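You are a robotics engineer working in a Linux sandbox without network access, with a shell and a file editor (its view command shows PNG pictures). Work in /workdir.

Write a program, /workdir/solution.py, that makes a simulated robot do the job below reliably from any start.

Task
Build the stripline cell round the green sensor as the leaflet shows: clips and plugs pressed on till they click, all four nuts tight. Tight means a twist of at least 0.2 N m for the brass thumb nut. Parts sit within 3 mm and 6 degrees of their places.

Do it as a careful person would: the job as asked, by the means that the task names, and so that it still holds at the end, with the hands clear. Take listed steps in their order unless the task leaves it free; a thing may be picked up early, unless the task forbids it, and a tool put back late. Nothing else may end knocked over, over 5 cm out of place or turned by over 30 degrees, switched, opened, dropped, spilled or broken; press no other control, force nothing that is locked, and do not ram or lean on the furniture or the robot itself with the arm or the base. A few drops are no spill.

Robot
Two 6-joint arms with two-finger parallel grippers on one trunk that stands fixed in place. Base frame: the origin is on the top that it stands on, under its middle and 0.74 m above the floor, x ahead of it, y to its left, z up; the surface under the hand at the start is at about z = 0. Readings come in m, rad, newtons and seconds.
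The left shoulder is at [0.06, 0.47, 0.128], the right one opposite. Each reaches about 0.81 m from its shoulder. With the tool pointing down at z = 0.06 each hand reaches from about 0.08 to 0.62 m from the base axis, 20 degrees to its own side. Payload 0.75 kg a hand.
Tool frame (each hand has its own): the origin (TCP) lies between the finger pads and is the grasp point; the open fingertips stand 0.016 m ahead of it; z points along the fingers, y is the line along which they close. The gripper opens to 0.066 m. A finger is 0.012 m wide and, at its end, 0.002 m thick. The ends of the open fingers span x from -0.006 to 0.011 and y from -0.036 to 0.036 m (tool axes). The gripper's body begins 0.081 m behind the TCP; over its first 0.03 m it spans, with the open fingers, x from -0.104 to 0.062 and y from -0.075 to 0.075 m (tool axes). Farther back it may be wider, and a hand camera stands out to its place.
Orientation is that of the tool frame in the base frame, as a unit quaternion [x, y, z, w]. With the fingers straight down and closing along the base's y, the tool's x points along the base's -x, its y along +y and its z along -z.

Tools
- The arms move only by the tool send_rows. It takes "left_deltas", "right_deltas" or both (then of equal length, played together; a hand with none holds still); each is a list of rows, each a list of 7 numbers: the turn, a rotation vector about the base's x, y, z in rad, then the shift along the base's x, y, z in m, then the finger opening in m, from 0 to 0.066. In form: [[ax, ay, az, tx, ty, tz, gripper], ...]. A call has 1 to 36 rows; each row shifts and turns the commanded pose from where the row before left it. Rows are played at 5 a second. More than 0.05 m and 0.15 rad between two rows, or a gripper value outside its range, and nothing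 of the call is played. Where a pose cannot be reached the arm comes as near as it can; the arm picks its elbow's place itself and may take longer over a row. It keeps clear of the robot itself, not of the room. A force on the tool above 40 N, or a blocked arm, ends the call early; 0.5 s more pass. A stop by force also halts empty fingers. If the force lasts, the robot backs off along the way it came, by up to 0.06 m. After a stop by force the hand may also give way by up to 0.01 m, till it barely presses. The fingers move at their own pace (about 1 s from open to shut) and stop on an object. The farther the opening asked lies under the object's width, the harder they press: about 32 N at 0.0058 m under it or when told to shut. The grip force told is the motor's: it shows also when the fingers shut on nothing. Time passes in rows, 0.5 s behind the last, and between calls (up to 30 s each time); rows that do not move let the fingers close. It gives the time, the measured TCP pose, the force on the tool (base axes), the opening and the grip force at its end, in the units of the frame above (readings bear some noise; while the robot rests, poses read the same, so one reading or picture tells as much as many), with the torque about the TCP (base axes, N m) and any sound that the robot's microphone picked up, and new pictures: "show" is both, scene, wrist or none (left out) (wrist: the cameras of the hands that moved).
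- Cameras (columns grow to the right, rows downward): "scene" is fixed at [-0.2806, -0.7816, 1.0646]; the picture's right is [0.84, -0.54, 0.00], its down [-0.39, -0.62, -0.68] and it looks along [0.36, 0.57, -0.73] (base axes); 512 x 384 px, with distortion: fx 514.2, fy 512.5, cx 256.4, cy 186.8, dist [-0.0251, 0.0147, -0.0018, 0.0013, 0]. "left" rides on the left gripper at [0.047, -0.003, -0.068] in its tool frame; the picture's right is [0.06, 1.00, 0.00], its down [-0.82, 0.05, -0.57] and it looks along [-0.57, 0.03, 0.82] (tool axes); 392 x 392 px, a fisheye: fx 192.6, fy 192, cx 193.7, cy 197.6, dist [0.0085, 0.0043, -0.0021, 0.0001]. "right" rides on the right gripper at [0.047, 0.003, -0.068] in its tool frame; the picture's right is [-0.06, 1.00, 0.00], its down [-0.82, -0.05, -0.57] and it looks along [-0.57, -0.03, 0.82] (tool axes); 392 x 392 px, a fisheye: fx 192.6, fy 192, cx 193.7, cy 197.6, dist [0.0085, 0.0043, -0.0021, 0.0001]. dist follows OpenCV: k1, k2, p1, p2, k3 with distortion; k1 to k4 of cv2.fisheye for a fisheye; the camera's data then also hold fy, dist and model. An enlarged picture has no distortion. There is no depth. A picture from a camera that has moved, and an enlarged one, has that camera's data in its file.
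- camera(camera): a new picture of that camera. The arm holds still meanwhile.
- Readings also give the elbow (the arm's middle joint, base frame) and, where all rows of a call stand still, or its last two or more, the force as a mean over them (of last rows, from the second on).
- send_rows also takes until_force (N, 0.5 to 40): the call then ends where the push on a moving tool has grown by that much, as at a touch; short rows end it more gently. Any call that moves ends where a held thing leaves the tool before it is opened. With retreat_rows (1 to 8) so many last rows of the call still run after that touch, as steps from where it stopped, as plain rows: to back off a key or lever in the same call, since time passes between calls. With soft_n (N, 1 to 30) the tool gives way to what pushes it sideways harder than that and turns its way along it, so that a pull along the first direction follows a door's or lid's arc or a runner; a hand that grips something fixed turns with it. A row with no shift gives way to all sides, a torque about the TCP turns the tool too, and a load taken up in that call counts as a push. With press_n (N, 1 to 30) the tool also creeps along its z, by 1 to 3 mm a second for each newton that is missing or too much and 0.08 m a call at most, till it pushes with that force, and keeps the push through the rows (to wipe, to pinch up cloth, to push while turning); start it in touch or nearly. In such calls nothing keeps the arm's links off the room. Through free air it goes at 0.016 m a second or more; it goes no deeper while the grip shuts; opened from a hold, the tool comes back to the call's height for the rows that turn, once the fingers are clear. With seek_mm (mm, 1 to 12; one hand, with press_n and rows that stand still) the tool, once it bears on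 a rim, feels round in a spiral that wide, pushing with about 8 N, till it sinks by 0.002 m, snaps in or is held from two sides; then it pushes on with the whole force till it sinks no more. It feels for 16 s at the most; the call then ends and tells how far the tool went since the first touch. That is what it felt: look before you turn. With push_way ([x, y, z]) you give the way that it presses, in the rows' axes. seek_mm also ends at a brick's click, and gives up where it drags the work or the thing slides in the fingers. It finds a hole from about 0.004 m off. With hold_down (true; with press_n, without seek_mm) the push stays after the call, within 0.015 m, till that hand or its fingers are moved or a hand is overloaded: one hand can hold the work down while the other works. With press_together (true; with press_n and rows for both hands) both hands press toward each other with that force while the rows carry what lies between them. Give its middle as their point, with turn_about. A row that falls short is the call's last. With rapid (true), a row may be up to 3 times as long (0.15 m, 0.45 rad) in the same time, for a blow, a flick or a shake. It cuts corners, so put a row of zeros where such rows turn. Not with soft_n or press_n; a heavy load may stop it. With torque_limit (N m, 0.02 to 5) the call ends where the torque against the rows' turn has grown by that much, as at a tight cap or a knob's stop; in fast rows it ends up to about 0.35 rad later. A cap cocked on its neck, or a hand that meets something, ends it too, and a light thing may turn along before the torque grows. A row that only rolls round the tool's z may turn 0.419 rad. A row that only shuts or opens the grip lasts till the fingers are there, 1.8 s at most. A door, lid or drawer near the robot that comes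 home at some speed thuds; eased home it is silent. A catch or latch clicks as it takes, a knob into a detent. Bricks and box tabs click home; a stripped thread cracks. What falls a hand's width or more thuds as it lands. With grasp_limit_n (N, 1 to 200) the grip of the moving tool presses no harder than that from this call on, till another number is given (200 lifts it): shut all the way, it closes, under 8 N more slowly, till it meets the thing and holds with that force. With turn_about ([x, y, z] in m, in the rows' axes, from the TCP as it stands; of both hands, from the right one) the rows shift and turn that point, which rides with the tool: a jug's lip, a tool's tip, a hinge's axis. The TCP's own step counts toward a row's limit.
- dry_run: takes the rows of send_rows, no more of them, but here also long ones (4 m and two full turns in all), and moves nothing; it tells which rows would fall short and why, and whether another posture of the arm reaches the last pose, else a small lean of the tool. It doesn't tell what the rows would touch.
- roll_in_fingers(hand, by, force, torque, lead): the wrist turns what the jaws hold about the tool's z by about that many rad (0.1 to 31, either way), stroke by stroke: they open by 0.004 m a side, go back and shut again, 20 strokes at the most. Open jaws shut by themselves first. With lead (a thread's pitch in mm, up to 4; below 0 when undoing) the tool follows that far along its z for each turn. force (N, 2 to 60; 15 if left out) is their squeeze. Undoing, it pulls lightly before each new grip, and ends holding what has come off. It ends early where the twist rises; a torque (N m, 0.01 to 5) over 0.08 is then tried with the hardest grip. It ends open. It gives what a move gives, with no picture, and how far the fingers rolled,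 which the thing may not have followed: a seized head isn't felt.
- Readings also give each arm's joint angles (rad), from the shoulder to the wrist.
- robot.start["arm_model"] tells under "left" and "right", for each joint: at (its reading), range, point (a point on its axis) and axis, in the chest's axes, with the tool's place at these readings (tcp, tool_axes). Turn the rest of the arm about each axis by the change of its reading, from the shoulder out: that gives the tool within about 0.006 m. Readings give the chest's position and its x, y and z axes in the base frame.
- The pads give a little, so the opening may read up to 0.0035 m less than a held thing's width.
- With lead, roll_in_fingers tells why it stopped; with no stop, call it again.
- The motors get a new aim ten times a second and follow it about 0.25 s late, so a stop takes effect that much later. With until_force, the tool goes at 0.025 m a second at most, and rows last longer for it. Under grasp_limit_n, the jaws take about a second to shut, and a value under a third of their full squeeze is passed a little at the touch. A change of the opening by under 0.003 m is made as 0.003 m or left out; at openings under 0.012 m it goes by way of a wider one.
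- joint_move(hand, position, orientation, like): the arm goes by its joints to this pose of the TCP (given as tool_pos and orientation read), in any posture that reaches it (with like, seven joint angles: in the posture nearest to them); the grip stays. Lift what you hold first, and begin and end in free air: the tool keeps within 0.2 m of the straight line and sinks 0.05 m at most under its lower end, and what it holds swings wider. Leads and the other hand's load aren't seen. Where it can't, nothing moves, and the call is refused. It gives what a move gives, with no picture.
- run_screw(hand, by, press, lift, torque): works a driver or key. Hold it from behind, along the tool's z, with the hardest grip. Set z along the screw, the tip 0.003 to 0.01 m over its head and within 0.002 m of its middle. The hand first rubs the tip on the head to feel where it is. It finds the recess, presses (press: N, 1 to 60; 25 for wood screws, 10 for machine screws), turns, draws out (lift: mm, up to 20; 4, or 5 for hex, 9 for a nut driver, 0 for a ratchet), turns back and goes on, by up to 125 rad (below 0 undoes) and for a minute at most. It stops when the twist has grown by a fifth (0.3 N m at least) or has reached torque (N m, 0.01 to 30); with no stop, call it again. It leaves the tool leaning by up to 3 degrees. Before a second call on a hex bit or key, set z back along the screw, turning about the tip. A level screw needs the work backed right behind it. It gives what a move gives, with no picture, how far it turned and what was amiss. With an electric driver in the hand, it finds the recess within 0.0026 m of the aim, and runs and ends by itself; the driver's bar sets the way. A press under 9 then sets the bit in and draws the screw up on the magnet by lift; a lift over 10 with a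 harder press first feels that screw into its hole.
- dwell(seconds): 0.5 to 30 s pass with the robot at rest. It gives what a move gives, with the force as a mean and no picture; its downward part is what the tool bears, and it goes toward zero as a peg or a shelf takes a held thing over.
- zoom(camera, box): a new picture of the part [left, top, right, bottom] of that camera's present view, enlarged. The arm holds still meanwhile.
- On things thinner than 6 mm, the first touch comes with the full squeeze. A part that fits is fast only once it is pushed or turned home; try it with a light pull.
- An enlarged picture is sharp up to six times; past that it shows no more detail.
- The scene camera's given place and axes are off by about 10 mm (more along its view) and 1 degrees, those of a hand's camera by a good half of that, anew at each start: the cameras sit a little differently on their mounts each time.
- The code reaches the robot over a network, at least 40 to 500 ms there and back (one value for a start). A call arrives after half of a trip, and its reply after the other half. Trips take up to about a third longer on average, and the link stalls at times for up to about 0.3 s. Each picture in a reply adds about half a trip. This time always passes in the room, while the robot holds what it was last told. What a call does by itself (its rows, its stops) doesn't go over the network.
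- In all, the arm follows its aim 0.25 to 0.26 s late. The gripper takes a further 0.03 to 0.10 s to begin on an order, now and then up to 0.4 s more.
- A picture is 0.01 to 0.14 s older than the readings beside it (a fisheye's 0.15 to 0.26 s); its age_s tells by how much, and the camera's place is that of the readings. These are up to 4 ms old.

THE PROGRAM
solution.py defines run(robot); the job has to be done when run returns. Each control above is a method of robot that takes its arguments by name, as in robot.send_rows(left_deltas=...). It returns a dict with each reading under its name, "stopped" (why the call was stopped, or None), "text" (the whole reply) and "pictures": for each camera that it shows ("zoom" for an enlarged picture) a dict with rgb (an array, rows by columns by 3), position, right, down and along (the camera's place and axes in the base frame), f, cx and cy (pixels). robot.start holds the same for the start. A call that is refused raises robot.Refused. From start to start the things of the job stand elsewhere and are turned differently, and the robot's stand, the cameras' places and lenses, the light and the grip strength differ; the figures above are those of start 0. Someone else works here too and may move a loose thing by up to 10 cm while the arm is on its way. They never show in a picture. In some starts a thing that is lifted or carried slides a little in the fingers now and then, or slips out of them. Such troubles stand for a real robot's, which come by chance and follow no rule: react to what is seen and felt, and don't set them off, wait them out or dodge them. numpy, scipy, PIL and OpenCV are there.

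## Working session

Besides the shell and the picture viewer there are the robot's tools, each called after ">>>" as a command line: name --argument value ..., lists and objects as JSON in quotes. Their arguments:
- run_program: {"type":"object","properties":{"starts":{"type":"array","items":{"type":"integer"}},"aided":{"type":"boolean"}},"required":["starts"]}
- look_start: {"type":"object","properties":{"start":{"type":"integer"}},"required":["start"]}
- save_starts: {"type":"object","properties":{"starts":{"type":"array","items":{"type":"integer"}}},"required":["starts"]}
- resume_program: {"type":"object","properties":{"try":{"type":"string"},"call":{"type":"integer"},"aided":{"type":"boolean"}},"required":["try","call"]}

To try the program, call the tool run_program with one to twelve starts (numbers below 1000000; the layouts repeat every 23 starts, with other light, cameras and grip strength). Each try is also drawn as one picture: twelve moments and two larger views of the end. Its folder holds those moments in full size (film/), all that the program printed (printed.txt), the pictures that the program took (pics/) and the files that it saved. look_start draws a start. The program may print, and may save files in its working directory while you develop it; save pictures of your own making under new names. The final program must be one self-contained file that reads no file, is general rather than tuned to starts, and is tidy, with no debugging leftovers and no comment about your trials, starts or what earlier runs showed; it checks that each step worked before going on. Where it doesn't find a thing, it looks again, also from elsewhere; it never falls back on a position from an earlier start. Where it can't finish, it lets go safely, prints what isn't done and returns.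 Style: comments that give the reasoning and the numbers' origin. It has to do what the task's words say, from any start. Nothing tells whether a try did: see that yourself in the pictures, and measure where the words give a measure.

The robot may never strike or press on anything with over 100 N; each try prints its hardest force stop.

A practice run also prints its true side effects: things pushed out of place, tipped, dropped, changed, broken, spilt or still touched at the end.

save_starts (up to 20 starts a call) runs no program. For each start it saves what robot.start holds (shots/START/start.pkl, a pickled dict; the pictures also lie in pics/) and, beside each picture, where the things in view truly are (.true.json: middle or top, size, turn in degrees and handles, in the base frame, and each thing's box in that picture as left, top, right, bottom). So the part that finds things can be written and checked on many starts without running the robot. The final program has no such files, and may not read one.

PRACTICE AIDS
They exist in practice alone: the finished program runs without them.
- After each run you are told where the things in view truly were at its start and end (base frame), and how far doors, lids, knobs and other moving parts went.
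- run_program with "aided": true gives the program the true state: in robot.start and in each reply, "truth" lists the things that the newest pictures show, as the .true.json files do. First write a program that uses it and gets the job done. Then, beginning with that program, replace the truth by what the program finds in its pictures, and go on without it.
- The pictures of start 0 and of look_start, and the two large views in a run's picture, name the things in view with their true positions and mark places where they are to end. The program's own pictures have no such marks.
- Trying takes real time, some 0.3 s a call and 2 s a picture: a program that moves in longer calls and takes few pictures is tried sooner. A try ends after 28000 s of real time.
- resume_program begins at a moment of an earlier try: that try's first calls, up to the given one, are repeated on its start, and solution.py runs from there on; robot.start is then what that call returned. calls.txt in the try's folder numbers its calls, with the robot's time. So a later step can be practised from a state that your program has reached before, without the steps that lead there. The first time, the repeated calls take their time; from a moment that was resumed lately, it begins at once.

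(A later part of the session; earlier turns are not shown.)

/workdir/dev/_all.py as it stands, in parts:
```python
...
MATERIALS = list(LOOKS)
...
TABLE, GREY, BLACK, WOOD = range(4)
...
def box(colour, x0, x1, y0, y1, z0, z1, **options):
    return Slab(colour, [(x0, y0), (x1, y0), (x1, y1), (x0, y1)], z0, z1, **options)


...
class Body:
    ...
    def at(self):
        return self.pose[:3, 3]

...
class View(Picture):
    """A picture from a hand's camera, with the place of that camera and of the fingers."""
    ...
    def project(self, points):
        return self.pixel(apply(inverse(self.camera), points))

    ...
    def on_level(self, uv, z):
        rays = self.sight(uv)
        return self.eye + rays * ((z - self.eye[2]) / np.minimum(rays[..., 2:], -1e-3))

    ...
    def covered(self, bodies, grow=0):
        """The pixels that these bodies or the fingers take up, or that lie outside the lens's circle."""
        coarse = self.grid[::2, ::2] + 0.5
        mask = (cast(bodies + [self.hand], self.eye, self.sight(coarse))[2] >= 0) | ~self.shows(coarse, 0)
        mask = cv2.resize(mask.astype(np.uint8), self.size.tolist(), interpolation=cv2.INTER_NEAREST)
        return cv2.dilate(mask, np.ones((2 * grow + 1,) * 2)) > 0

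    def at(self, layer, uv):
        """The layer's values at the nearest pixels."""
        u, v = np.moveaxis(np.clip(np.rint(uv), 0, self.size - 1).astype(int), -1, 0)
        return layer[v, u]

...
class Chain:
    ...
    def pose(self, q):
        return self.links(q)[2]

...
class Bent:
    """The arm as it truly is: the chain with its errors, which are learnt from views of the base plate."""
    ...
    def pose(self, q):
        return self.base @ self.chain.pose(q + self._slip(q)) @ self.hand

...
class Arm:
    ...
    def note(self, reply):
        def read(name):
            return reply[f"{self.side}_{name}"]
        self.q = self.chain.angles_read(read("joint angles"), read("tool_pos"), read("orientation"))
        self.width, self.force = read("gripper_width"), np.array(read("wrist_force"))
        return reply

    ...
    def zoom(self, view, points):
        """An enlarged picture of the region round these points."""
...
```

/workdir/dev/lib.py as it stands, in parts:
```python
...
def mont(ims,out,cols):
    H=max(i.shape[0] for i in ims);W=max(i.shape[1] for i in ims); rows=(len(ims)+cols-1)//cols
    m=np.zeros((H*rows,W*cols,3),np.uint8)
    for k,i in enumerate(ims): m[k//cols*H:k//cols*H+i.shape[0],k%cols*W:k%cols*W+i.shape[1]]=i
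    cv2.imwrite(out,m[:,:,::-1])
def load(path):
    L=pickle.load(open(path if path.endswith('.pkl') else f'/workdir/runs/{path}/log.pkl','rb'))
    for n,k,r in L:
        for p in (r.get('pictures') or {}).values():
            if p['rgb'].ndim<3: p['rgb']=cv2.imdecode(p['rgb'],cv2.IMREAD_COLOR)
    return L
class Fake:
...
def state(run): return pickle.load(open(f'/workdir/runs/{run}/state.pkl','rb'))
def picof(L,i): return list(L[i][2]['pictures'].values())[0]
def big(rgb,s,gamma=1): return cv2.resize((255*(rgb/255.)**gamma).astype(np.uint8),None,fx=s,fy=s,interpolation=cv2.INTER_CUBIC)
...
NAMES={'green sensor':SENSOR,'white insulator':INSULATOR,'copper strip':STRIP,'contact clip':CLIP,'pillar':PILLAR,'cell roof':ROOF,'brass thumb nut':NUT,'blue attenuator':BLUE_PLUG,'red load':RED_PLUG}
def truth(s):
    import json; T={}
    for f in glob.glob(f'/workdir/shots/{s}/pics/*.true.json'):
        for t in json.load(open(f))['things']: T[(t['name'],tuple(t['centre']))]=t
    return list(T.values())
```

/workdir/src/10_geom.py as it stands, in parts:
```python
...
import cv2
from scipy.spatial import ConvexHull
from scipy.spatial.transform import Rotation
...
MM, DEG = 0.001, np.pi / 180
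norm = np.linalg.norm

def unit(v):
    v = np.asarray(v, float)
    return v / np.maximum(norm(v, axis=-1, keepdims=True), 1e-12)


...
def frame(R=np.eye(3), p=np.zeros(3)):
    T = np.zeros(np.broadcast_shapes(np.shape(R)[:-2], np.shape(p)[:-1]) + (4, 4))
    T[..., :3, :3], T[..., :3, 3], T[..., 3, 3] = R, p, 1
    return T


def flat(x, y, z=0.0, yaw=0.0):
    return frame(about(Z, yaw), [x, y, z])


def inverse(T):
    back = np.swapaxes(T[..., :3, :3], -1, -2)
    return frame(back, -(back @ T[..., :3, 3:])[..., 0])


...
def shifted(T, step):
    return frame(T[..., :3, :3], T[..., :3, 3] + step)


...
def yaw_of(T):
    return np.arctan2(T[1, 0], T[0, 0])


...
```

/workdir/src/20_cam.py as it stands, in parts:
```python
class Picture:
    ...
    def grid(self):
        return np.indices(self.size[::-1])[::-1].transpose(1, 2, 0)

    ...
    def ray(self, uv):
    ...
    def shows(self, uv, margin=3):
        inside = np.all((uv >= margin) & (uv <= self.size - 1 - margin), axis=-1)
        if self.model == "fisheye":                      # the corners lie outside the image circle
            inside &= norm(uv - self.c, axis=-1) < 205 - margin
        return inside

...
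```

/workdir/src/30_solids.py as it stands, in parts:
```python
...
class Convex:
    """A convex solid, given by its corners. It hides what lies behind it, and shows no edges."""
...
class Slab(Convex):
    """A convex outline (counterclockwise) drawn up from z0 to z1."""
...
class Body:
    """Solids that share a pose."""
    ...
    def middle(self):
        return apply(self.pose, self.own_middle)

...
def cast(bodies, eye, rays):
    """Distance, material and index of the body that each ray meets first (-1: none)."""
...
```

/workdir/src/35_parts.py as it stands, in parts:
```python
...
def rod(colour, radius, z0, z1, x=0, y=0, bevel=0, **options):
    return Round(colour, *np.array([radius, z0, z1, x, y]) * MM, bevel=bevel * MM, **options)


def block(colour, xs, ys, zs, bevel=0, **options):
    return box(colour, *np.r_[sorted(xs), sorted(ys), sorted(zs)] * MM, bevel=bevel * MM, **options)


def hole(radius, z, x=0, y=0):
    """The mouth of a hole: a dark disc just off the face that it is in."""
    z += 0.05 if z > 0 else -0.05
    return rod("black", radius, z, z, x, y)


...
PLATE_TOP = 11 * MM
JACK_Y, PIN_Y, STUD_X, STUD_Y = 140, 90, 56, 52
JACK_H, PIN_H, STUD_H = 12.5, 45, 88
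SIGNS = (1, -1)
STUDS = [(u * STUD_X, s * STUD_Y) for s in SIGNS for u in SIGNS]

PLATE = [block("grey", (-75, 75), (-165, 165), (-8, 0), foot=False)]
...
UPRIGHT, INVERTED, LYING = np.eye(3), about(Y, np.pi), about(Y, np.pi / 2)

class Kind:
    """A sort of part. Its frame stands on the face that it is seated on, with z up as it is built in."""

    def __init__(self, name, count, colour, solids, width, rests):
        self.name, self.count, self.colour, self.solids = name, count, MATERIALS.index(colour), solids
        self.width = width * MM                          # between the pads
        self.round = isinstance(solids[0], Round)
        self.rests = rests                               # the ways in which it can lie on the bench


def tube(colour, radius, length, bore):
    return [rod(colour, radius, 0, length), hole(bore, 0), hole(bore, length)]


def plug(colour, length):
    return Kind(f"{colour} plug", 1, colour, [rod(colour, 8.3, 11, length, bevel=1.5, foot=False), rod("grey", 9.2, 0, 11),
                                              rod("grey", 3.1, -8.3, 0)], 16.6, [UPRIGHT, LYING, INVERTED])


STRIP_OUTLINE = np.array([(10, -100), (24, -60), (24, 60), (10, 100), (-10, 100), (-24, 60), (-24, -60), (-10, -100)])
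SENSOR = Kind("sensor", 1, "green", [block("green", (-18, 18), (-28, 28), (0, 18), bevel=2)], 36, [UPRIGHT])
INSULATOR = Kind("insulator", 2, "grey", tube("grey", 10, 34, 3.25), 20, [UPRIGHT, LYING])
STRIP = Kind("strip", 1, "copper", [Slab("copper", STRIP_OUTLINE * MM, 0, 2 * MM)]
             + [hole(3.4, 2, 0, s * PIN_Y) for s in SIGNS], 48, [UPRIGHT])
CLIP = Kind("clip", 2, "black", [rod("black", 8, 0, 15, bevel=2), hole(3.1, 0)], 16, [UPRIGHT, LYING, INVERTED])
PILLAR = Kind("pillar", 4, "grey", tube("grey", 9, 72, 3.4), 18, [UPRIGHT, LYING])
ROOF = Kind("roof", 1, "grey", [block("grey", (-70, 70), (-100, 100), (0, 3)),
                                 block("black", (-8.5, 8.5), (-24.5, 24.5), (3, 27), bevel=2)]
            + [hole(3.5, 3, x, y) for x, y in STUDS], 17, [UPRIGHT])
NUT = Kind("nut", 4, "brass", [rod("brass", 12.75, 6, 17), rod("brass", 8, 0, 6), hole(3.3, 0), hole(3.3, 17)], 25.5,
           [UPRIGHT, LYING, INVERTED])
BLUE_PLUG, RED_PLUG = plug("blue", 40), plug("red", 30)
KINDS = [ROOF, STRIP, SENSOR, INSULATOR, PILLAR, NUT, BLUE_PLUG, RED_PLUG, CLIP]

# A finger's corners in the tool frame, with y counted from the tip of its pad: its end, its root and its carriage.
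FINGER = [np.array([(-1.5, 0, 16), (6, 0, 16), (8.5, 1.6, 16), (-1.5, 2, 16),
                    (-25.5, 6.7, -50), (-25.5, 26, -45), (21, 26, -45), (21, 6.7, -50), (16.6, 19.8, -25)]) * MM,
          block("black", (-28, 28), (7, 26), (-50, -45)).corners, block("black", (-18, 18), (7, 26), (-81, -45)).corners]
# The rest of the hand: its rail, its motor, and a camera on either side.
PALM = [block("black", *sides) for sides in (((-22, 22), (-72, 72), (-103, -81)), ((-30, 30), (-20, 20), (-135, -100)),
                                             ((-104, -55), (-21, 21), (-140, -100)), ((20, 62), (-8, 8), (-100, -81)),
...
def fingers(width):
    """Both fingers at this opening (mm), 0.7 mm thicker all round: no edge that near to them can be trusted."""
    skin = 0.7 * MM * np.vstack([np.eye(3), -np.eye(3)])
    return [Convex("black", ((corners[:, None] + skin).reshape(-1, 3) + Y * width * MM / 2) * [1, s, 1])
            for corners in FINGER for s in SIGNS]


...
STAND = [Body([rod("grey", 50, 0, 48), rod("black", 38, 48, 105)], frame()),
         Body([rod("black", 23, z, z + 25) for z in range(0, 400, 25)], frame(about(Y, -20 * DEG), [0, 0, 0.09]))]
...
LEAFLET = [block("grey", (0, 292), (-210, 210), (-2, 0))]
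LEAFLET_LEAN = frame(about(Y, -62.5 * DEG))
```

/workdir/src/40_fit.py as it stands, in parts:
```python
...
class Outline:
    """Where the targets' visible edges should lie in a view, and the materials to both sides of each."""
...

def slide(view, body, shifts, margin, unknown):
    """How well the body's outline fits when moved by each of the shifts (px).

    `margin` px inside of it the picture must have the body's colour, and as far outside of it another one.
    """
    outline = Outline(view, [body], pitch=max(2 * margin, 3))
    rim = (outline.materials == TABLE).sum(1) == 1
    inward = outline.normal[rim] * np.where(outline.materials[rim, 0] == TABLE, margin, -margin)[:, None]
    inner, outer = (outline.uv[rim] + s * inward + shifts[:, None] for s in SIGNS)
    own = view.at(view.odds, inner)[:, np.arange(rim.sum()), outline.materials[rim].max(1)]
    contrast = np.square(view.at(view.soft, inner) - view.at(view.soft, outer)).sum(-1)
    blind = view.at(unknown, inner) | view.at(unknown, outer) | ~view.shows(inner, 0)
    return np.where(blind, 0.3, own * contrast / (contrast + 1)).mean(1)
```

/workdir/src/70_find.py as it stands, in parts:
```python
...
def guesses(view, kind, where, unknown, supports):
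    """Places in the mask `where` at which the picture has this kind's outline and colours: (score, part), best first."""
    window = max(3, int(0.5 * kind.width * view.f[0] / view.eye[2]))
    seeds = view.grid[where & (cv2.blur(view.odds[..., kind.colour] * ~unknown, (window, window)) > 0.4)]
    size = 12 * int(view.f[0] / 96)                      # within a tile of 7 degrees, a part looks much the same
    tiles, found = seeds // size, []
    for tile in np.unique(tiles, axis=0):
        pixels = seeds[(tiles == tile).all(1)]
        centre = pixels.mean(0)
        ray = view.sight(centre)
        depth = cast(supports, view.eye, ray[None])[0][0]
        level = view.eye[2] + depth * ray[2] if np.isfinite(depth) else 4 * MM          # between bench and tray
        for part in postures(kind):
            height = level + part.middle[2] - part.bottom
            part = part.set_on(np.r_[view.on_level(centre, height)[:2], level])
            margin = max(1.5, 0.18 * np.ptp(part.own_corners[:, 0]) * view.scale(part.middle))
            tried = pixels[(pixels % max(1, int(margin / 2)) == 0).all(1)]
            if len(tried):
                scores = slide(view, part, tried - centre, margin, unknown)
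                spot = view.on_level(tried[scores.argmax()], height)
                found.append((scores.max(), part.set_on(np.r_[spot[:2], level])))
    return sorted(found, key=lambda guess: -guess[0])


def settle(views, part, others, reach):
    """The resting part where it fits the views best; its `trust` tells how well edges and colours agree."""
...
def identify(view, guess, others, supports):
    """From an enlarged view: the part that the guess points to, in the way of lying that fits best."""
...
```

View /workdir/tmp/a.png

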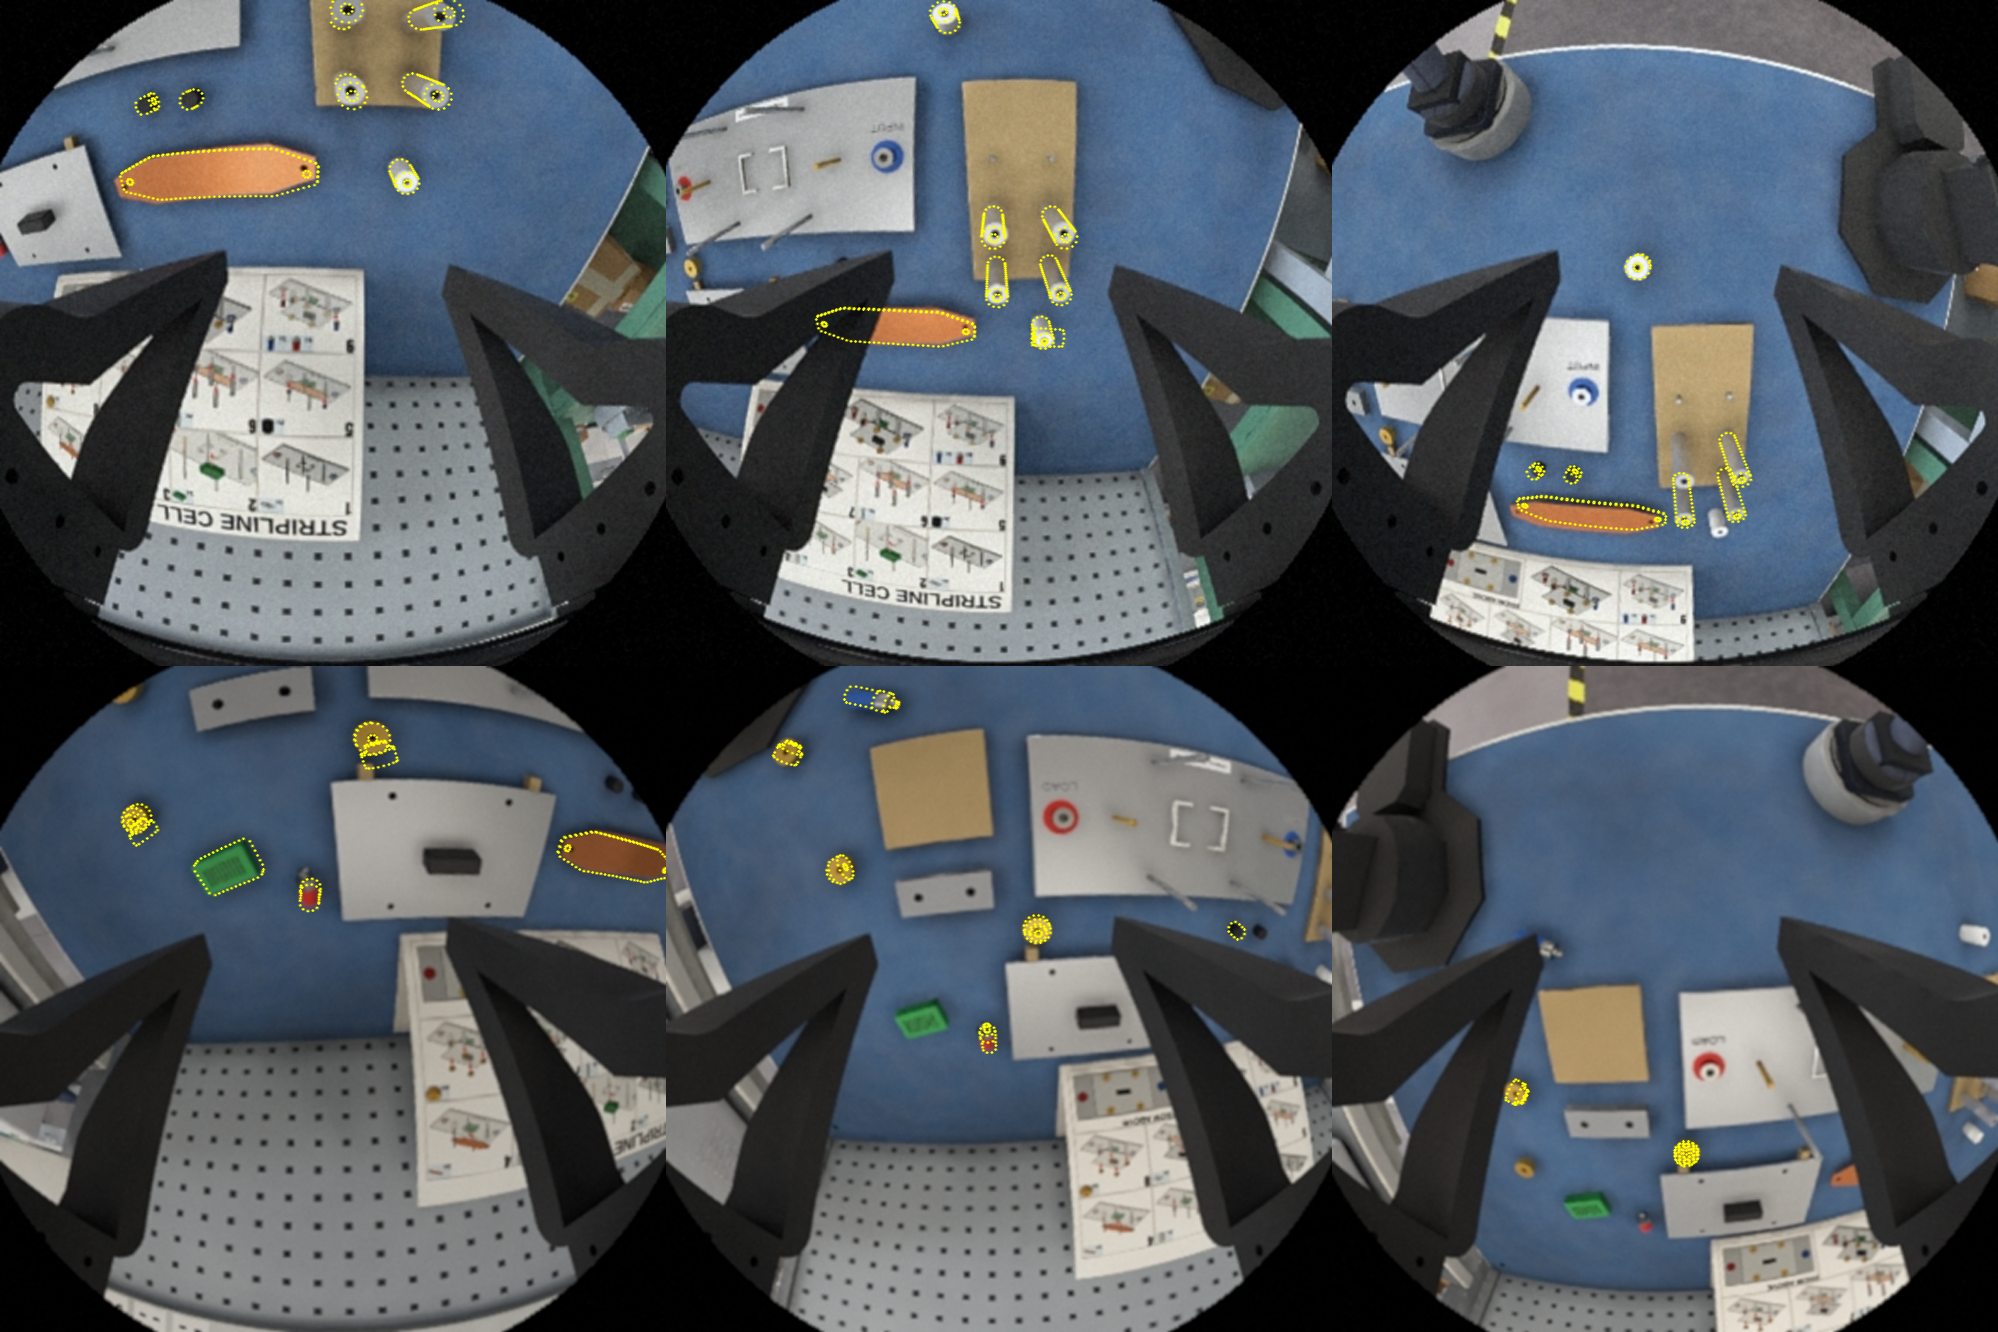

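```bash
cd /workdir; python - <<'E'
s=open('src/35_parts.py').read()
a=s.index('class Kind:'); b=s.index('# A finger\'s corners')
s=s[:a]+'''class Kind:
    """A sort of part. Its frame stands on the face that it is seated on, with z up as it is built in.

    The pads close on its `width`, `hold` above that face. `rests` are the ways in which it can lie loose.
    `seats` are its places on the plate, and it first meets its pin, stud or socket `entry` above them.
    """

    def __init__(self, name, colour, solids, width, hold, rests, seats, entry):
        self.name, self.colour, self.solids, self.rests = name, MATERIALS.index(colour), solids, rests
        self.width, self.hold, self.entry = width * MM, hold * MM, entry * MM
        self.seats = [frame(p=np.array(seat) * MM) for seat in seats]
        self.round = isinstance(solids[0], Round)


def tube(radius, length, bore):
    return [rod("grey", radius, 0, length), hole(bore, 0), hole(bore, length)]


def plug(colour, length, y):
    solids = [rod(colour, 8.3, 11, length, bevel=1.5, foot=False), rod("grey", 9.2, 0, 11), rod("grey", 3.1, -8.3, 0)]
    return Kind(f"{colour} plug", colour, solids, 16.6, 20, ANY_WAY, [(0, y, JACK_H)], 8.3)


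ANY_WAY = [UPRIGHT, LYING, INVERTED]
STRIP_OUTLINE = np.array([(10, -100), (24, -60), (24, 60), (10, 100), (-10, 100), (-24, 60), (-24, -60), (-10, -100)])
SENSOR = Kind("sensor", "green", [block("green", (-18, 18), (-28, 28), (0, 18), bevel=2)],
              36, 12, [UPRIGHT], [(0, 0, 0)], 5)
INSULATOR = Kind("insulator", "grey", tube(10, 34, 3.25),
                 20, 22, [UPRIGHT, LYING], [(x, y, 0) for x, y in PINS], PIN_H)
STRIP = Kind("strip", "copper", [Slab("copper", STRIP_OUTLINE * MM, 0, 2 * MM)] + [hole(3.4, 2, x, y) for x, y in PINS],
             48, 1.5, [UPRIGHT], [(0, 0, 34)], PIN_H - 34)
CLIP = Kind("clip", "black", [rod("black", 8, 0, 15, bevel=2), hole(3.1, 0)],
            16, 8.5, ANY_WAY, [(x, y, 36) for x, y in PINS], PIN_H - 36)
PILLAR = Kind("pillar", "grey", tube(9, 72, 3.4),
              18, 58, [UPRIGHT, LYING], [(x, y, 0) for x, y in STUDS], STUD_H)
ROOF = Kind("roof", "black", [block("grey", (-70, 70), (-100, 100), (0, 3)),
                              block("black", (-8.5, 8.5), (-24.5, 24.5), (3, 27), bevel=2)]
            + [hole(3.5, 3, x, y) for x, y in STUDS], 17, 14, [UPRIGHT], [(0, 0, 72)], STUD_H - 72)
NUT = Kind("nut", "brass", [rod("brass", 12.75, 6, 17), rod("brass", 8, 0, 6), hole(3.3, 0), hole(3.3, 17)],
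           25.5, 11, ANY_WAY, [(x, y, 75) for x, y in STUDS], STUD_H - 75)
BLUE_PLUG, RED_PLUG = plug("blue", 40, JACK_Y), plug("red", 30, -JACK_Y)
STEPS = [SENSOR, INSULATOR, STRIP, CLIP, PILLAR, ROOF, NUT, BLUE_PLUG, RED_PLUG]       # the leaflet's order

'''+s[b:]
s=s.replace('STUDS = [(u * STUD_X','PINS = [(0, s * PIN_Y) for s in SIGNS]\nSTUDS = [(u * STUD_X')
open('src/35_parts.py','w').write(s)

s=open('src/40_fit.py').read()
a=s.index('def slide(')
s=s[:a]+'''def boundary(view, inner, outer, materials, same=False):
    """How well pairs of pixels show the given materials inside and something else outside.

    Another shade of the same material counts by half, unless that is the `same` that should lie behind.
    """
    def odds(uv):
        return np.take_along_axis(view.at(view.odds, uv), np.broadcast_to(materials, uv.shape[:-1])[..., None], -1)[..., 0]
    contrast = np.square(view.at(view.soft, inner) - view.at(view.soft, outer)).sum(-1)
    return odds(inner) * np.maximum(1 - odds(outer), (1 if same else 0.5) * contrast / (contrast + 1))


def slide(view, body, shifts, margin, unknown, ground):
    """How well the body's outline fits when moved by each of the shifts, judged `margin` px to both sides of it."""
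    outline = Outline(view, [body], pitch=max(2 * margin, 3))
    rim = (outline.materials == TABLE).sum(1) == 1
    inward = outline.normal[rim] * np.where(outline.materials[rim, 0] == TABLE, margin, -margin)[:, None]
    inner, outer = (outline.uv[rim] + s * inward + shifts[:, None] for s in SIGNS)
    blind = view.at(unknown, inner) | view.at(unknown, outer) | ~view.shows(inner, 0)
    return np.where(blind, 0.3, boundary(view, inner, outer, outline.materials[rim].max(1), ground == GREY)).mean(1)
'''
open('src/40_fit.py','w').write(s)

s=open('src/70_find.py').read()
s=s.replace('''        depth = cast(supports, view.eye, ray[None])[0][0]
        level = view.eye[2] + depth * ray[2] if np.isfinite(depth) else 4 * MM          # between bench and tray
''','''        (depth,), (ground,), _ = cast(supports, view.eye, ray[None])
        level = view.eye[2] + depth * ray[2] if np.isfinite(depth) else 12 * MM if kind.large else 4 * MM
''').replace('margin, unknown)','margin, unknown, ground)')
s+='''

def find_leaflet(views, plate):
    """The leaflet on its easel, somewhere behind the plate; None if the views don't show its blank border."""
    along, across = np.linspace(0.03, 0.27, 9), np.linspace(-0.17, 0.17, 11)
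    inner = np.array([(0.004, y, 0) for y in across] + [(x, s * 0.206, 0) for x in along for s in SIGNS])
    outer = np.array([(-0.008, y, 0) for y in across] + [(x, s * 0.218, 0) for x in along for s in SIGNS])
    masks = [view.covered([plate]) for view in views]

    def scores(places):
        poses = np.array([flat(x, y, 0, yaw) @ LEAFLET_LEAN for x, y, yaw in places])
        total = 0
        for view, mask in zip(views, masks):
            a, b = (view.project(points @ poses[:, :3, :3].transpose(0, 2, 1) + poses[:, None, :3, 3])
                    for points in (inner, outer))
            bright = view.at(view.hue, a)[..., 2] - view.table_hue[2] > 0.15
            total += (boundary(view, a, b, GREY) * bright * ~view.at(mask, a) * ~view.at(mask, b)).sum(1)
        return total
    place = np.r_[plate.at[:2] + [0.3, 0], yaw_of(plate.pose)]
    for xs, ys, yaws in ((0.12, 0, 10), (0, 0.12, 0), (0.012, 0.012, 4)):
        steps = [np.arange(-reach, reach + 1e-9, step) for reach, step in ((xs, 0.004), (ys, 0.004), (yaws * DEG, 2 * DEG))]
        places = place + np.array(list(itertools.product(*steps)))
        fits = scores(places)
        place = places[fits.argmax()]
    return Body(LEAFLET, flat(place[0], place[1], 0, place[2]) @ LEAFLET_LEAN) if fits.max() > len(inner) else None
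'''
open('src/70_find.py','w').write(s)
s=open('src/35_parts.py').read()
s=s.replace("        self.round = isinstance(solids[0], Round)\n","        self.round = isinstance(solids[0], Round)\n        self.large = np.ptp(solids[0].corners) > 0.15\n")
open('src/35_parts.py','w').write(s)
E
cat > src/75_bench.py <<'E'


# ---------------------------------------------------------------------------------------------
# What stands where

class Relief:
    """The height of everything over the bench, on a grid. Whatever clears it can also come straight down there."""
    CELL, CORNER, SHAPE = 2 * MM, np.array([-0.25, -0.65]), (560, 650)

    def __init__(self, heights, bodies):
        self.heights, self.widened = heights.astype(np.float32), {}
        eye = 1000 * Z                                   # so far up that its rays are as good as parallel
        for body in bodies:
            (i0, j0), (i1, j1) = (self.cells(bound(body.corners, 0)) for bound in (np.min, np.max))
            rays = unit(self.points(np.mgrid[i0:i1 + 1, j0:j1 + 1].transpose(1, 2, 0)) - eye)
            patch = self.heights[i0:i1 + 1, j0:j1 + 1]
            np.maximum(patch, eye[2] + cast([body], eye, rays)[0] * rays[..., 2], out=patch)

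    @classmethod
    def cells(cls, points):
        return np.clip(np.rint((points[..., :2] - cls.CORNER) / cls.CELL), 0, np.subtract(cls.SHAPE, 1)).astype(int)

    @classmethod
    def points(cls, cells):
        return np.concatenate([cls.CORNER + cls.CELL * cells, np.zeros_like(cells[..., :1])], -1)

    def top(self, points, margin=0.0):
        """The greatest height within `margin` of each point."""
        n = int(round(margin / self.CELL))
        if n not in self.widened:
            self.widened[n] = cv2.dilate(self.heights, cv2.getStructuringElement(cv2.MORPH_ELLIPSE, (2 * n + 1,) * 2))
        i, j = np.moveaxis(self.cells(points), -1, 0)
        return self.widened[n][i, j]

    def clears(self, points, aside, above):
        return (points[..., 2] > self.top(points, aside) + above).all(-1)


class Bench:
    """The plate, the parts that are known, and the trays and rests that they lie on and between."""
    # Trays and rests are of wood and 12 mm high at most; nothing else that is no part is as high as 28 mm.
    WOOD_HEIGHT, OTHER_HEIGHT = 12 * MM, 28 * MM

    def __init__(self, plate):
        self.plate, self.easel, self.pegs = plate, [], []
        self.loose, self.built = [], []
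        self.floor = np.full(np.array(Relief.SHAPE) // 2, np.inf)
        self.cached = None

    def add_easel(self, leaflet):
        foot = leaflet.pose @ inverse(LEAFLET_LEAN)
        wedge = Convex("grey", [(x, y, z) for x, z in ((0, 0), (0.15, 0), (0.135, 0.259)) for y in (-0.21, 0.21)])
        self.easel = [Body([wedge], foot), Body([box("grey", 0.165, 0.4, -0.7, 0.7, 0, 0.7)], foot)]

    def bodies(self, but=()):
        every = [self.plate] + STAND + self.easel + self.pegs + self.built + self.loose
        return [body for body in every if body not in but]

    def supports(self):
        """The tops that a part could have fallen on."""
        return [self.plate] + [part for part in self.built + self.loose if part.kind.large]

    def missing(self, kind):
        return len(kind.seats) - sum(part.kind is kind for part in self.loose + self.built)

    def replace(self, old, new):
        self.loose = [part for part in self.loose if part is not old] + ([new] if new else [])

    def map_floor(self, view):
        """Where any view shows the bench top, nothing stands on it; where it shows wood, nothing high does."""
        points = Relief.points(2 * np.indices(self.floor.shape).transpose(1, 2, 0) + 0.5)
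        near = norm(points - view.eye, axis=-1) < min(0.45, 1.8 * view.eye[2])
        uv = view.project(points[near])
        odds = view.at(view.odds, uv)
        height = np.where(odds[:, TABLE] > 0.5, 0, np.where(odds[:, WOOD] > 0.3, self.WOOD_HEIGHT, self.OTHER_HEIGHT))
        hidden = view.at(view.covered(self.bodies(), 2), uv) | ~view.shows(uv)
        self.floor[near] = np.minimum(self.floor[near], np.where(hidden, np.inf, height))
        self.cached = None

    def relief(self, but=()):
        if self.cached is None:
            # What was never seen is taken to be like the nearest that was. Thin lines are only shadows and blur.
            nearest = ndimage.distance_transform_edt(np.isinf(self.floor), return_distances=False, return_indices=True)
            floor = self.floor[tuple(nearest)]
            floor = np.maximum(ndimage.grey_opening(floor, 4), ndimage.grey_opening(np.minimum(floor, self.WOOD_HEIGHT), 2))
            self.cached = Relief(np.kron(floor, np.ones((2, 2))), [self.plate] + STAND + self.easel).heights
        return Relief(self.cached, [body for body in self.pegs + self.built + self.loose if body not in but])

    def search(self, view, zoom, kinds, least=0.5):
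        """Look for those of these kinds that are missing. `zoom` gives an enlarged view round some points."""
        spots = view.on_level(view.grid, 0.02)
        near = (norm(spots - view.eye, axis=-1) < min(0.45, 1.8 * view.eye[2])) & (spots[..., 0] > -0.16)
        near &= np.abs(spots[..., 1]) < 0.55
        # Large parts first: their edges look like small ones, as a pillar's top looks like an insulator.
        for kind in sorted(kinds, key=lambda kind: -np.ptp(kind.solids[0].corners)):
            if not self.missing(kind):
                continue
            unknown, tried = view.covered(self.bodies(), 1), []
            for score, guess in guesses(view, kind, near & ~unknown, unknown, []):
                if score < least or not self.missing(kind) or len(tried) >= 10:
                    break
                if any(norm(guess.middle[:2] - spot[:2]) < 0.6 * guess.radius for spot in tried) or self.taken(guess):
                    continue
                tried.append(guess.middle)
                part = settle([view], guess, self.bodies(), 0.15 * np.ptp(guess.own_corners[:, 0]))
                if not kind.large and part.trust > 0.6 * least:
                    part = identify(zoom(view, part.middle + 1.7 * part.radius * AROUND), part, self.bodies(), [])
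                if part and part.trust > 0.5 and part.shown > (0.4 if kind.large else 0.7) and not self.taken(part):
                    self.loose.append(part)

    def taken(self, part):
        """Whether a known part already stands there."""
        return any(norm(part.middle - other.middle) < 0.4 * (part.kind.width + other.kind.width)
                   for other in self.loose + self.built)
E
sed -i 's/^from scipy.spatial import ConvexHull/from scipy import ndimage\nfrom scipy.spatial import ConvexHull/; s/^norm = np.linalg.norm/AROUND = np.vstack([np.eye(3), -np.eye(3)])\nnorm = np.linalg.norm/' src/10_geom.py
sed -i 's/skin = 0.7 \* MM \* np.vstack(\[np.eye(3), -np.eye(3)\])/skin = 0.7 * MM * AROUND/' src/35_parts.py
cd dev; cat > t9.py <<'E'
from lib import *
import time
ims=[];fl=[]
for run in sys.argv[1:]:
    L=load(run); S=state(run); arms={h:Arm(Fake(L[0][2]),h) for h in('left','right')}; T=truth(run.split('start')[1])
    plate=Body(PLATE,shifted(S['plate'],Z*PLATE_TOP)); V=[]; t=time.time()
    for i,(n,k,r) in enumerate(L):
        if 'left_tool_pos' in r: last=r
        if n=='camera':
            a=arms[k['camera']]; a.note(last); a.bent=Bent(a.chain,S['errors'][a.side]); a.trim=frame(p=Z*0.003); V.append(View(picof(L,i),a))
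    lf=find_leaflet(V[:-6],plate); print(run,plate.at[:2],yaw_of(plate.pose)/DEG,None if lf is None else (lf.at-plate.at,yaw_of(lf.pose)/DEG),time.time()-t)
    B=Bench(plate); B.add_easel(lf)
    for v in V: B.search(v,None,[ROOF,STRIP])
    print(round(time.time()-t,1),[(p.kind.name,p.middle.round(3),round(p.trust,2),round(np.arccos(p.pose[2,2])/DEG,1)) for p in B.loose],[(t_['centre'],t_['tilt']) for t_ in T if NAMES[t_['name']].large])
    for v in V[-6:]: B.search(v,lambda v,p:v,STEPS)
    print(round(time.time()-t,1),' '.join(f"{p.kind.name[:4]}{p.trust:.2f}/{min([norm(p.middle-t_['centre']) for t_ in T if NAMES[t_['name']] is p.kind]+[1])*1000:.0f}" for p in B.loose),[k.name for k in STEPS if B.missing(k)])
    for v in V: B.map_floor(v)
    h=B.relief().heights; print(round(time.time()-t,1)); fl.append(cv2.applyColorMap(np.uint8(np.sqrt(np.clip(h/0.15,0,1))*255),cv2.COLORMAP_TURBO)[::-1,::-1,::-1])
    ims.append(outline(V[-3],[lf]+B.loose,big(V[-3].rgb,1.43),1.43))
mont(ims+fl,'../tmp/a.png',len(ims))
E
python t9.py 010_start2 010_start0 010_start6 010_start13
```

```text
010_start2 [ 0.2814 -0.0208] 0.02753794670302806 (array([ 0.312,  0.076, -0.011]), np.float64(2.0275379467030263)) 1.9752511978149414
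2.9 [('roof', array([ 0.492, -0.117,  0.027]), np.float64(0.76), np.float64(0.1)), ('strip', array([0.469, 0.108, 0.013]), np.float64(0.71), np.float64(3.4))] [([0.474, 0.108, 0.013], 0), ([0.498, -0.117, 0.026], 0)]
21.8 roof0.76/6 stri0.71/5 insu0.68/7 insu0.59/92 pill0.52/195 clip0.55/9 clip0.52/10 pill0.54/485 sens0.72/4 nut0.53/7 pill0.55/484 ['pillar', 'nut', 'blue plug', 'red plug']
24.2
010_start0 [ 0.1866 -0.0185] -0.13611982861235006 (array([ 0.332, -0.036, -0.011]), np.float64(-0.13611982861235164)) 1.7697994709014893
2.4 [('roof', array([ 0.401, -0.019,  0.026]), np.float64(0.74), np.float64(1.1)), ('strip', array([0.376, 0.119, 0.014]), np.float64(0.72), np.float64(2.9))] [([0.377, 0.123, 0.013], 0), ([0.4, -0.018, 0.026], 2)]
17.7 roof0.74/2 stri0.72/4 insu0.67/3 insu0.53/114 nut0.53/3 pill0.55/450 sens0.70/3 blue0.56/3 pill0.53/450 red 0.50/1000 nut0.51/3 nut0.52/3 ['clip', 'pillar', 'nut']
20.0
010_start6 [ 0.2871 -0.0189] -0.4562540561707566 (array([ 0.32 , -0.008, -0.011]), np.float64(-0.4562540561707574)) 1.843123197555542
6.0 [('roof', array([0.505, 0.155, 0.024]), np.float64(0.76), np.float64(8.4))] [([0.457, 0.115, 0.013], 0), ([0.502, 0.156, 0.024], 9)]
24.9 roof0.76/3 insu0.50/146 insu0.70/6 blue0.55/7 clip0.54/4 clip0.50/148 pill0.56/456 sens0.73/4 nut0.53/4 pill0.65/457 red 0.55/1000 nut0.55/296 ['strip', 'pillar', 'nut']
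27.0
010_start13 [ 0.2926 -0.0225] -0.42594779557868806 (array([ 0.324, -0.008, -0.011]), np.float64(-0.42594779557868884)) 1.629054307937622
2.3 [('roof', array([ 0.483, -0.078,  0.024]), np.float64(0.77), np.float64(4.2)), ('strip', array([0.463, 0.111, 0.013]), np.float64(0.71), np.float64(3.6))] [([0.457, 0.115, 0.013], 0), ([0.478, -0.075, 0.023], 5)]
23.3 roof0.77/6 stri0.71/8 pill0.52/13 insu0.66/8 insu0.54/231 clip0.54/10 pill0.52/501 pill0.65/502 sens0.72/7 ['clip', 'pillar', 'nut', 'blue plug', 'red plug']
25.3
```

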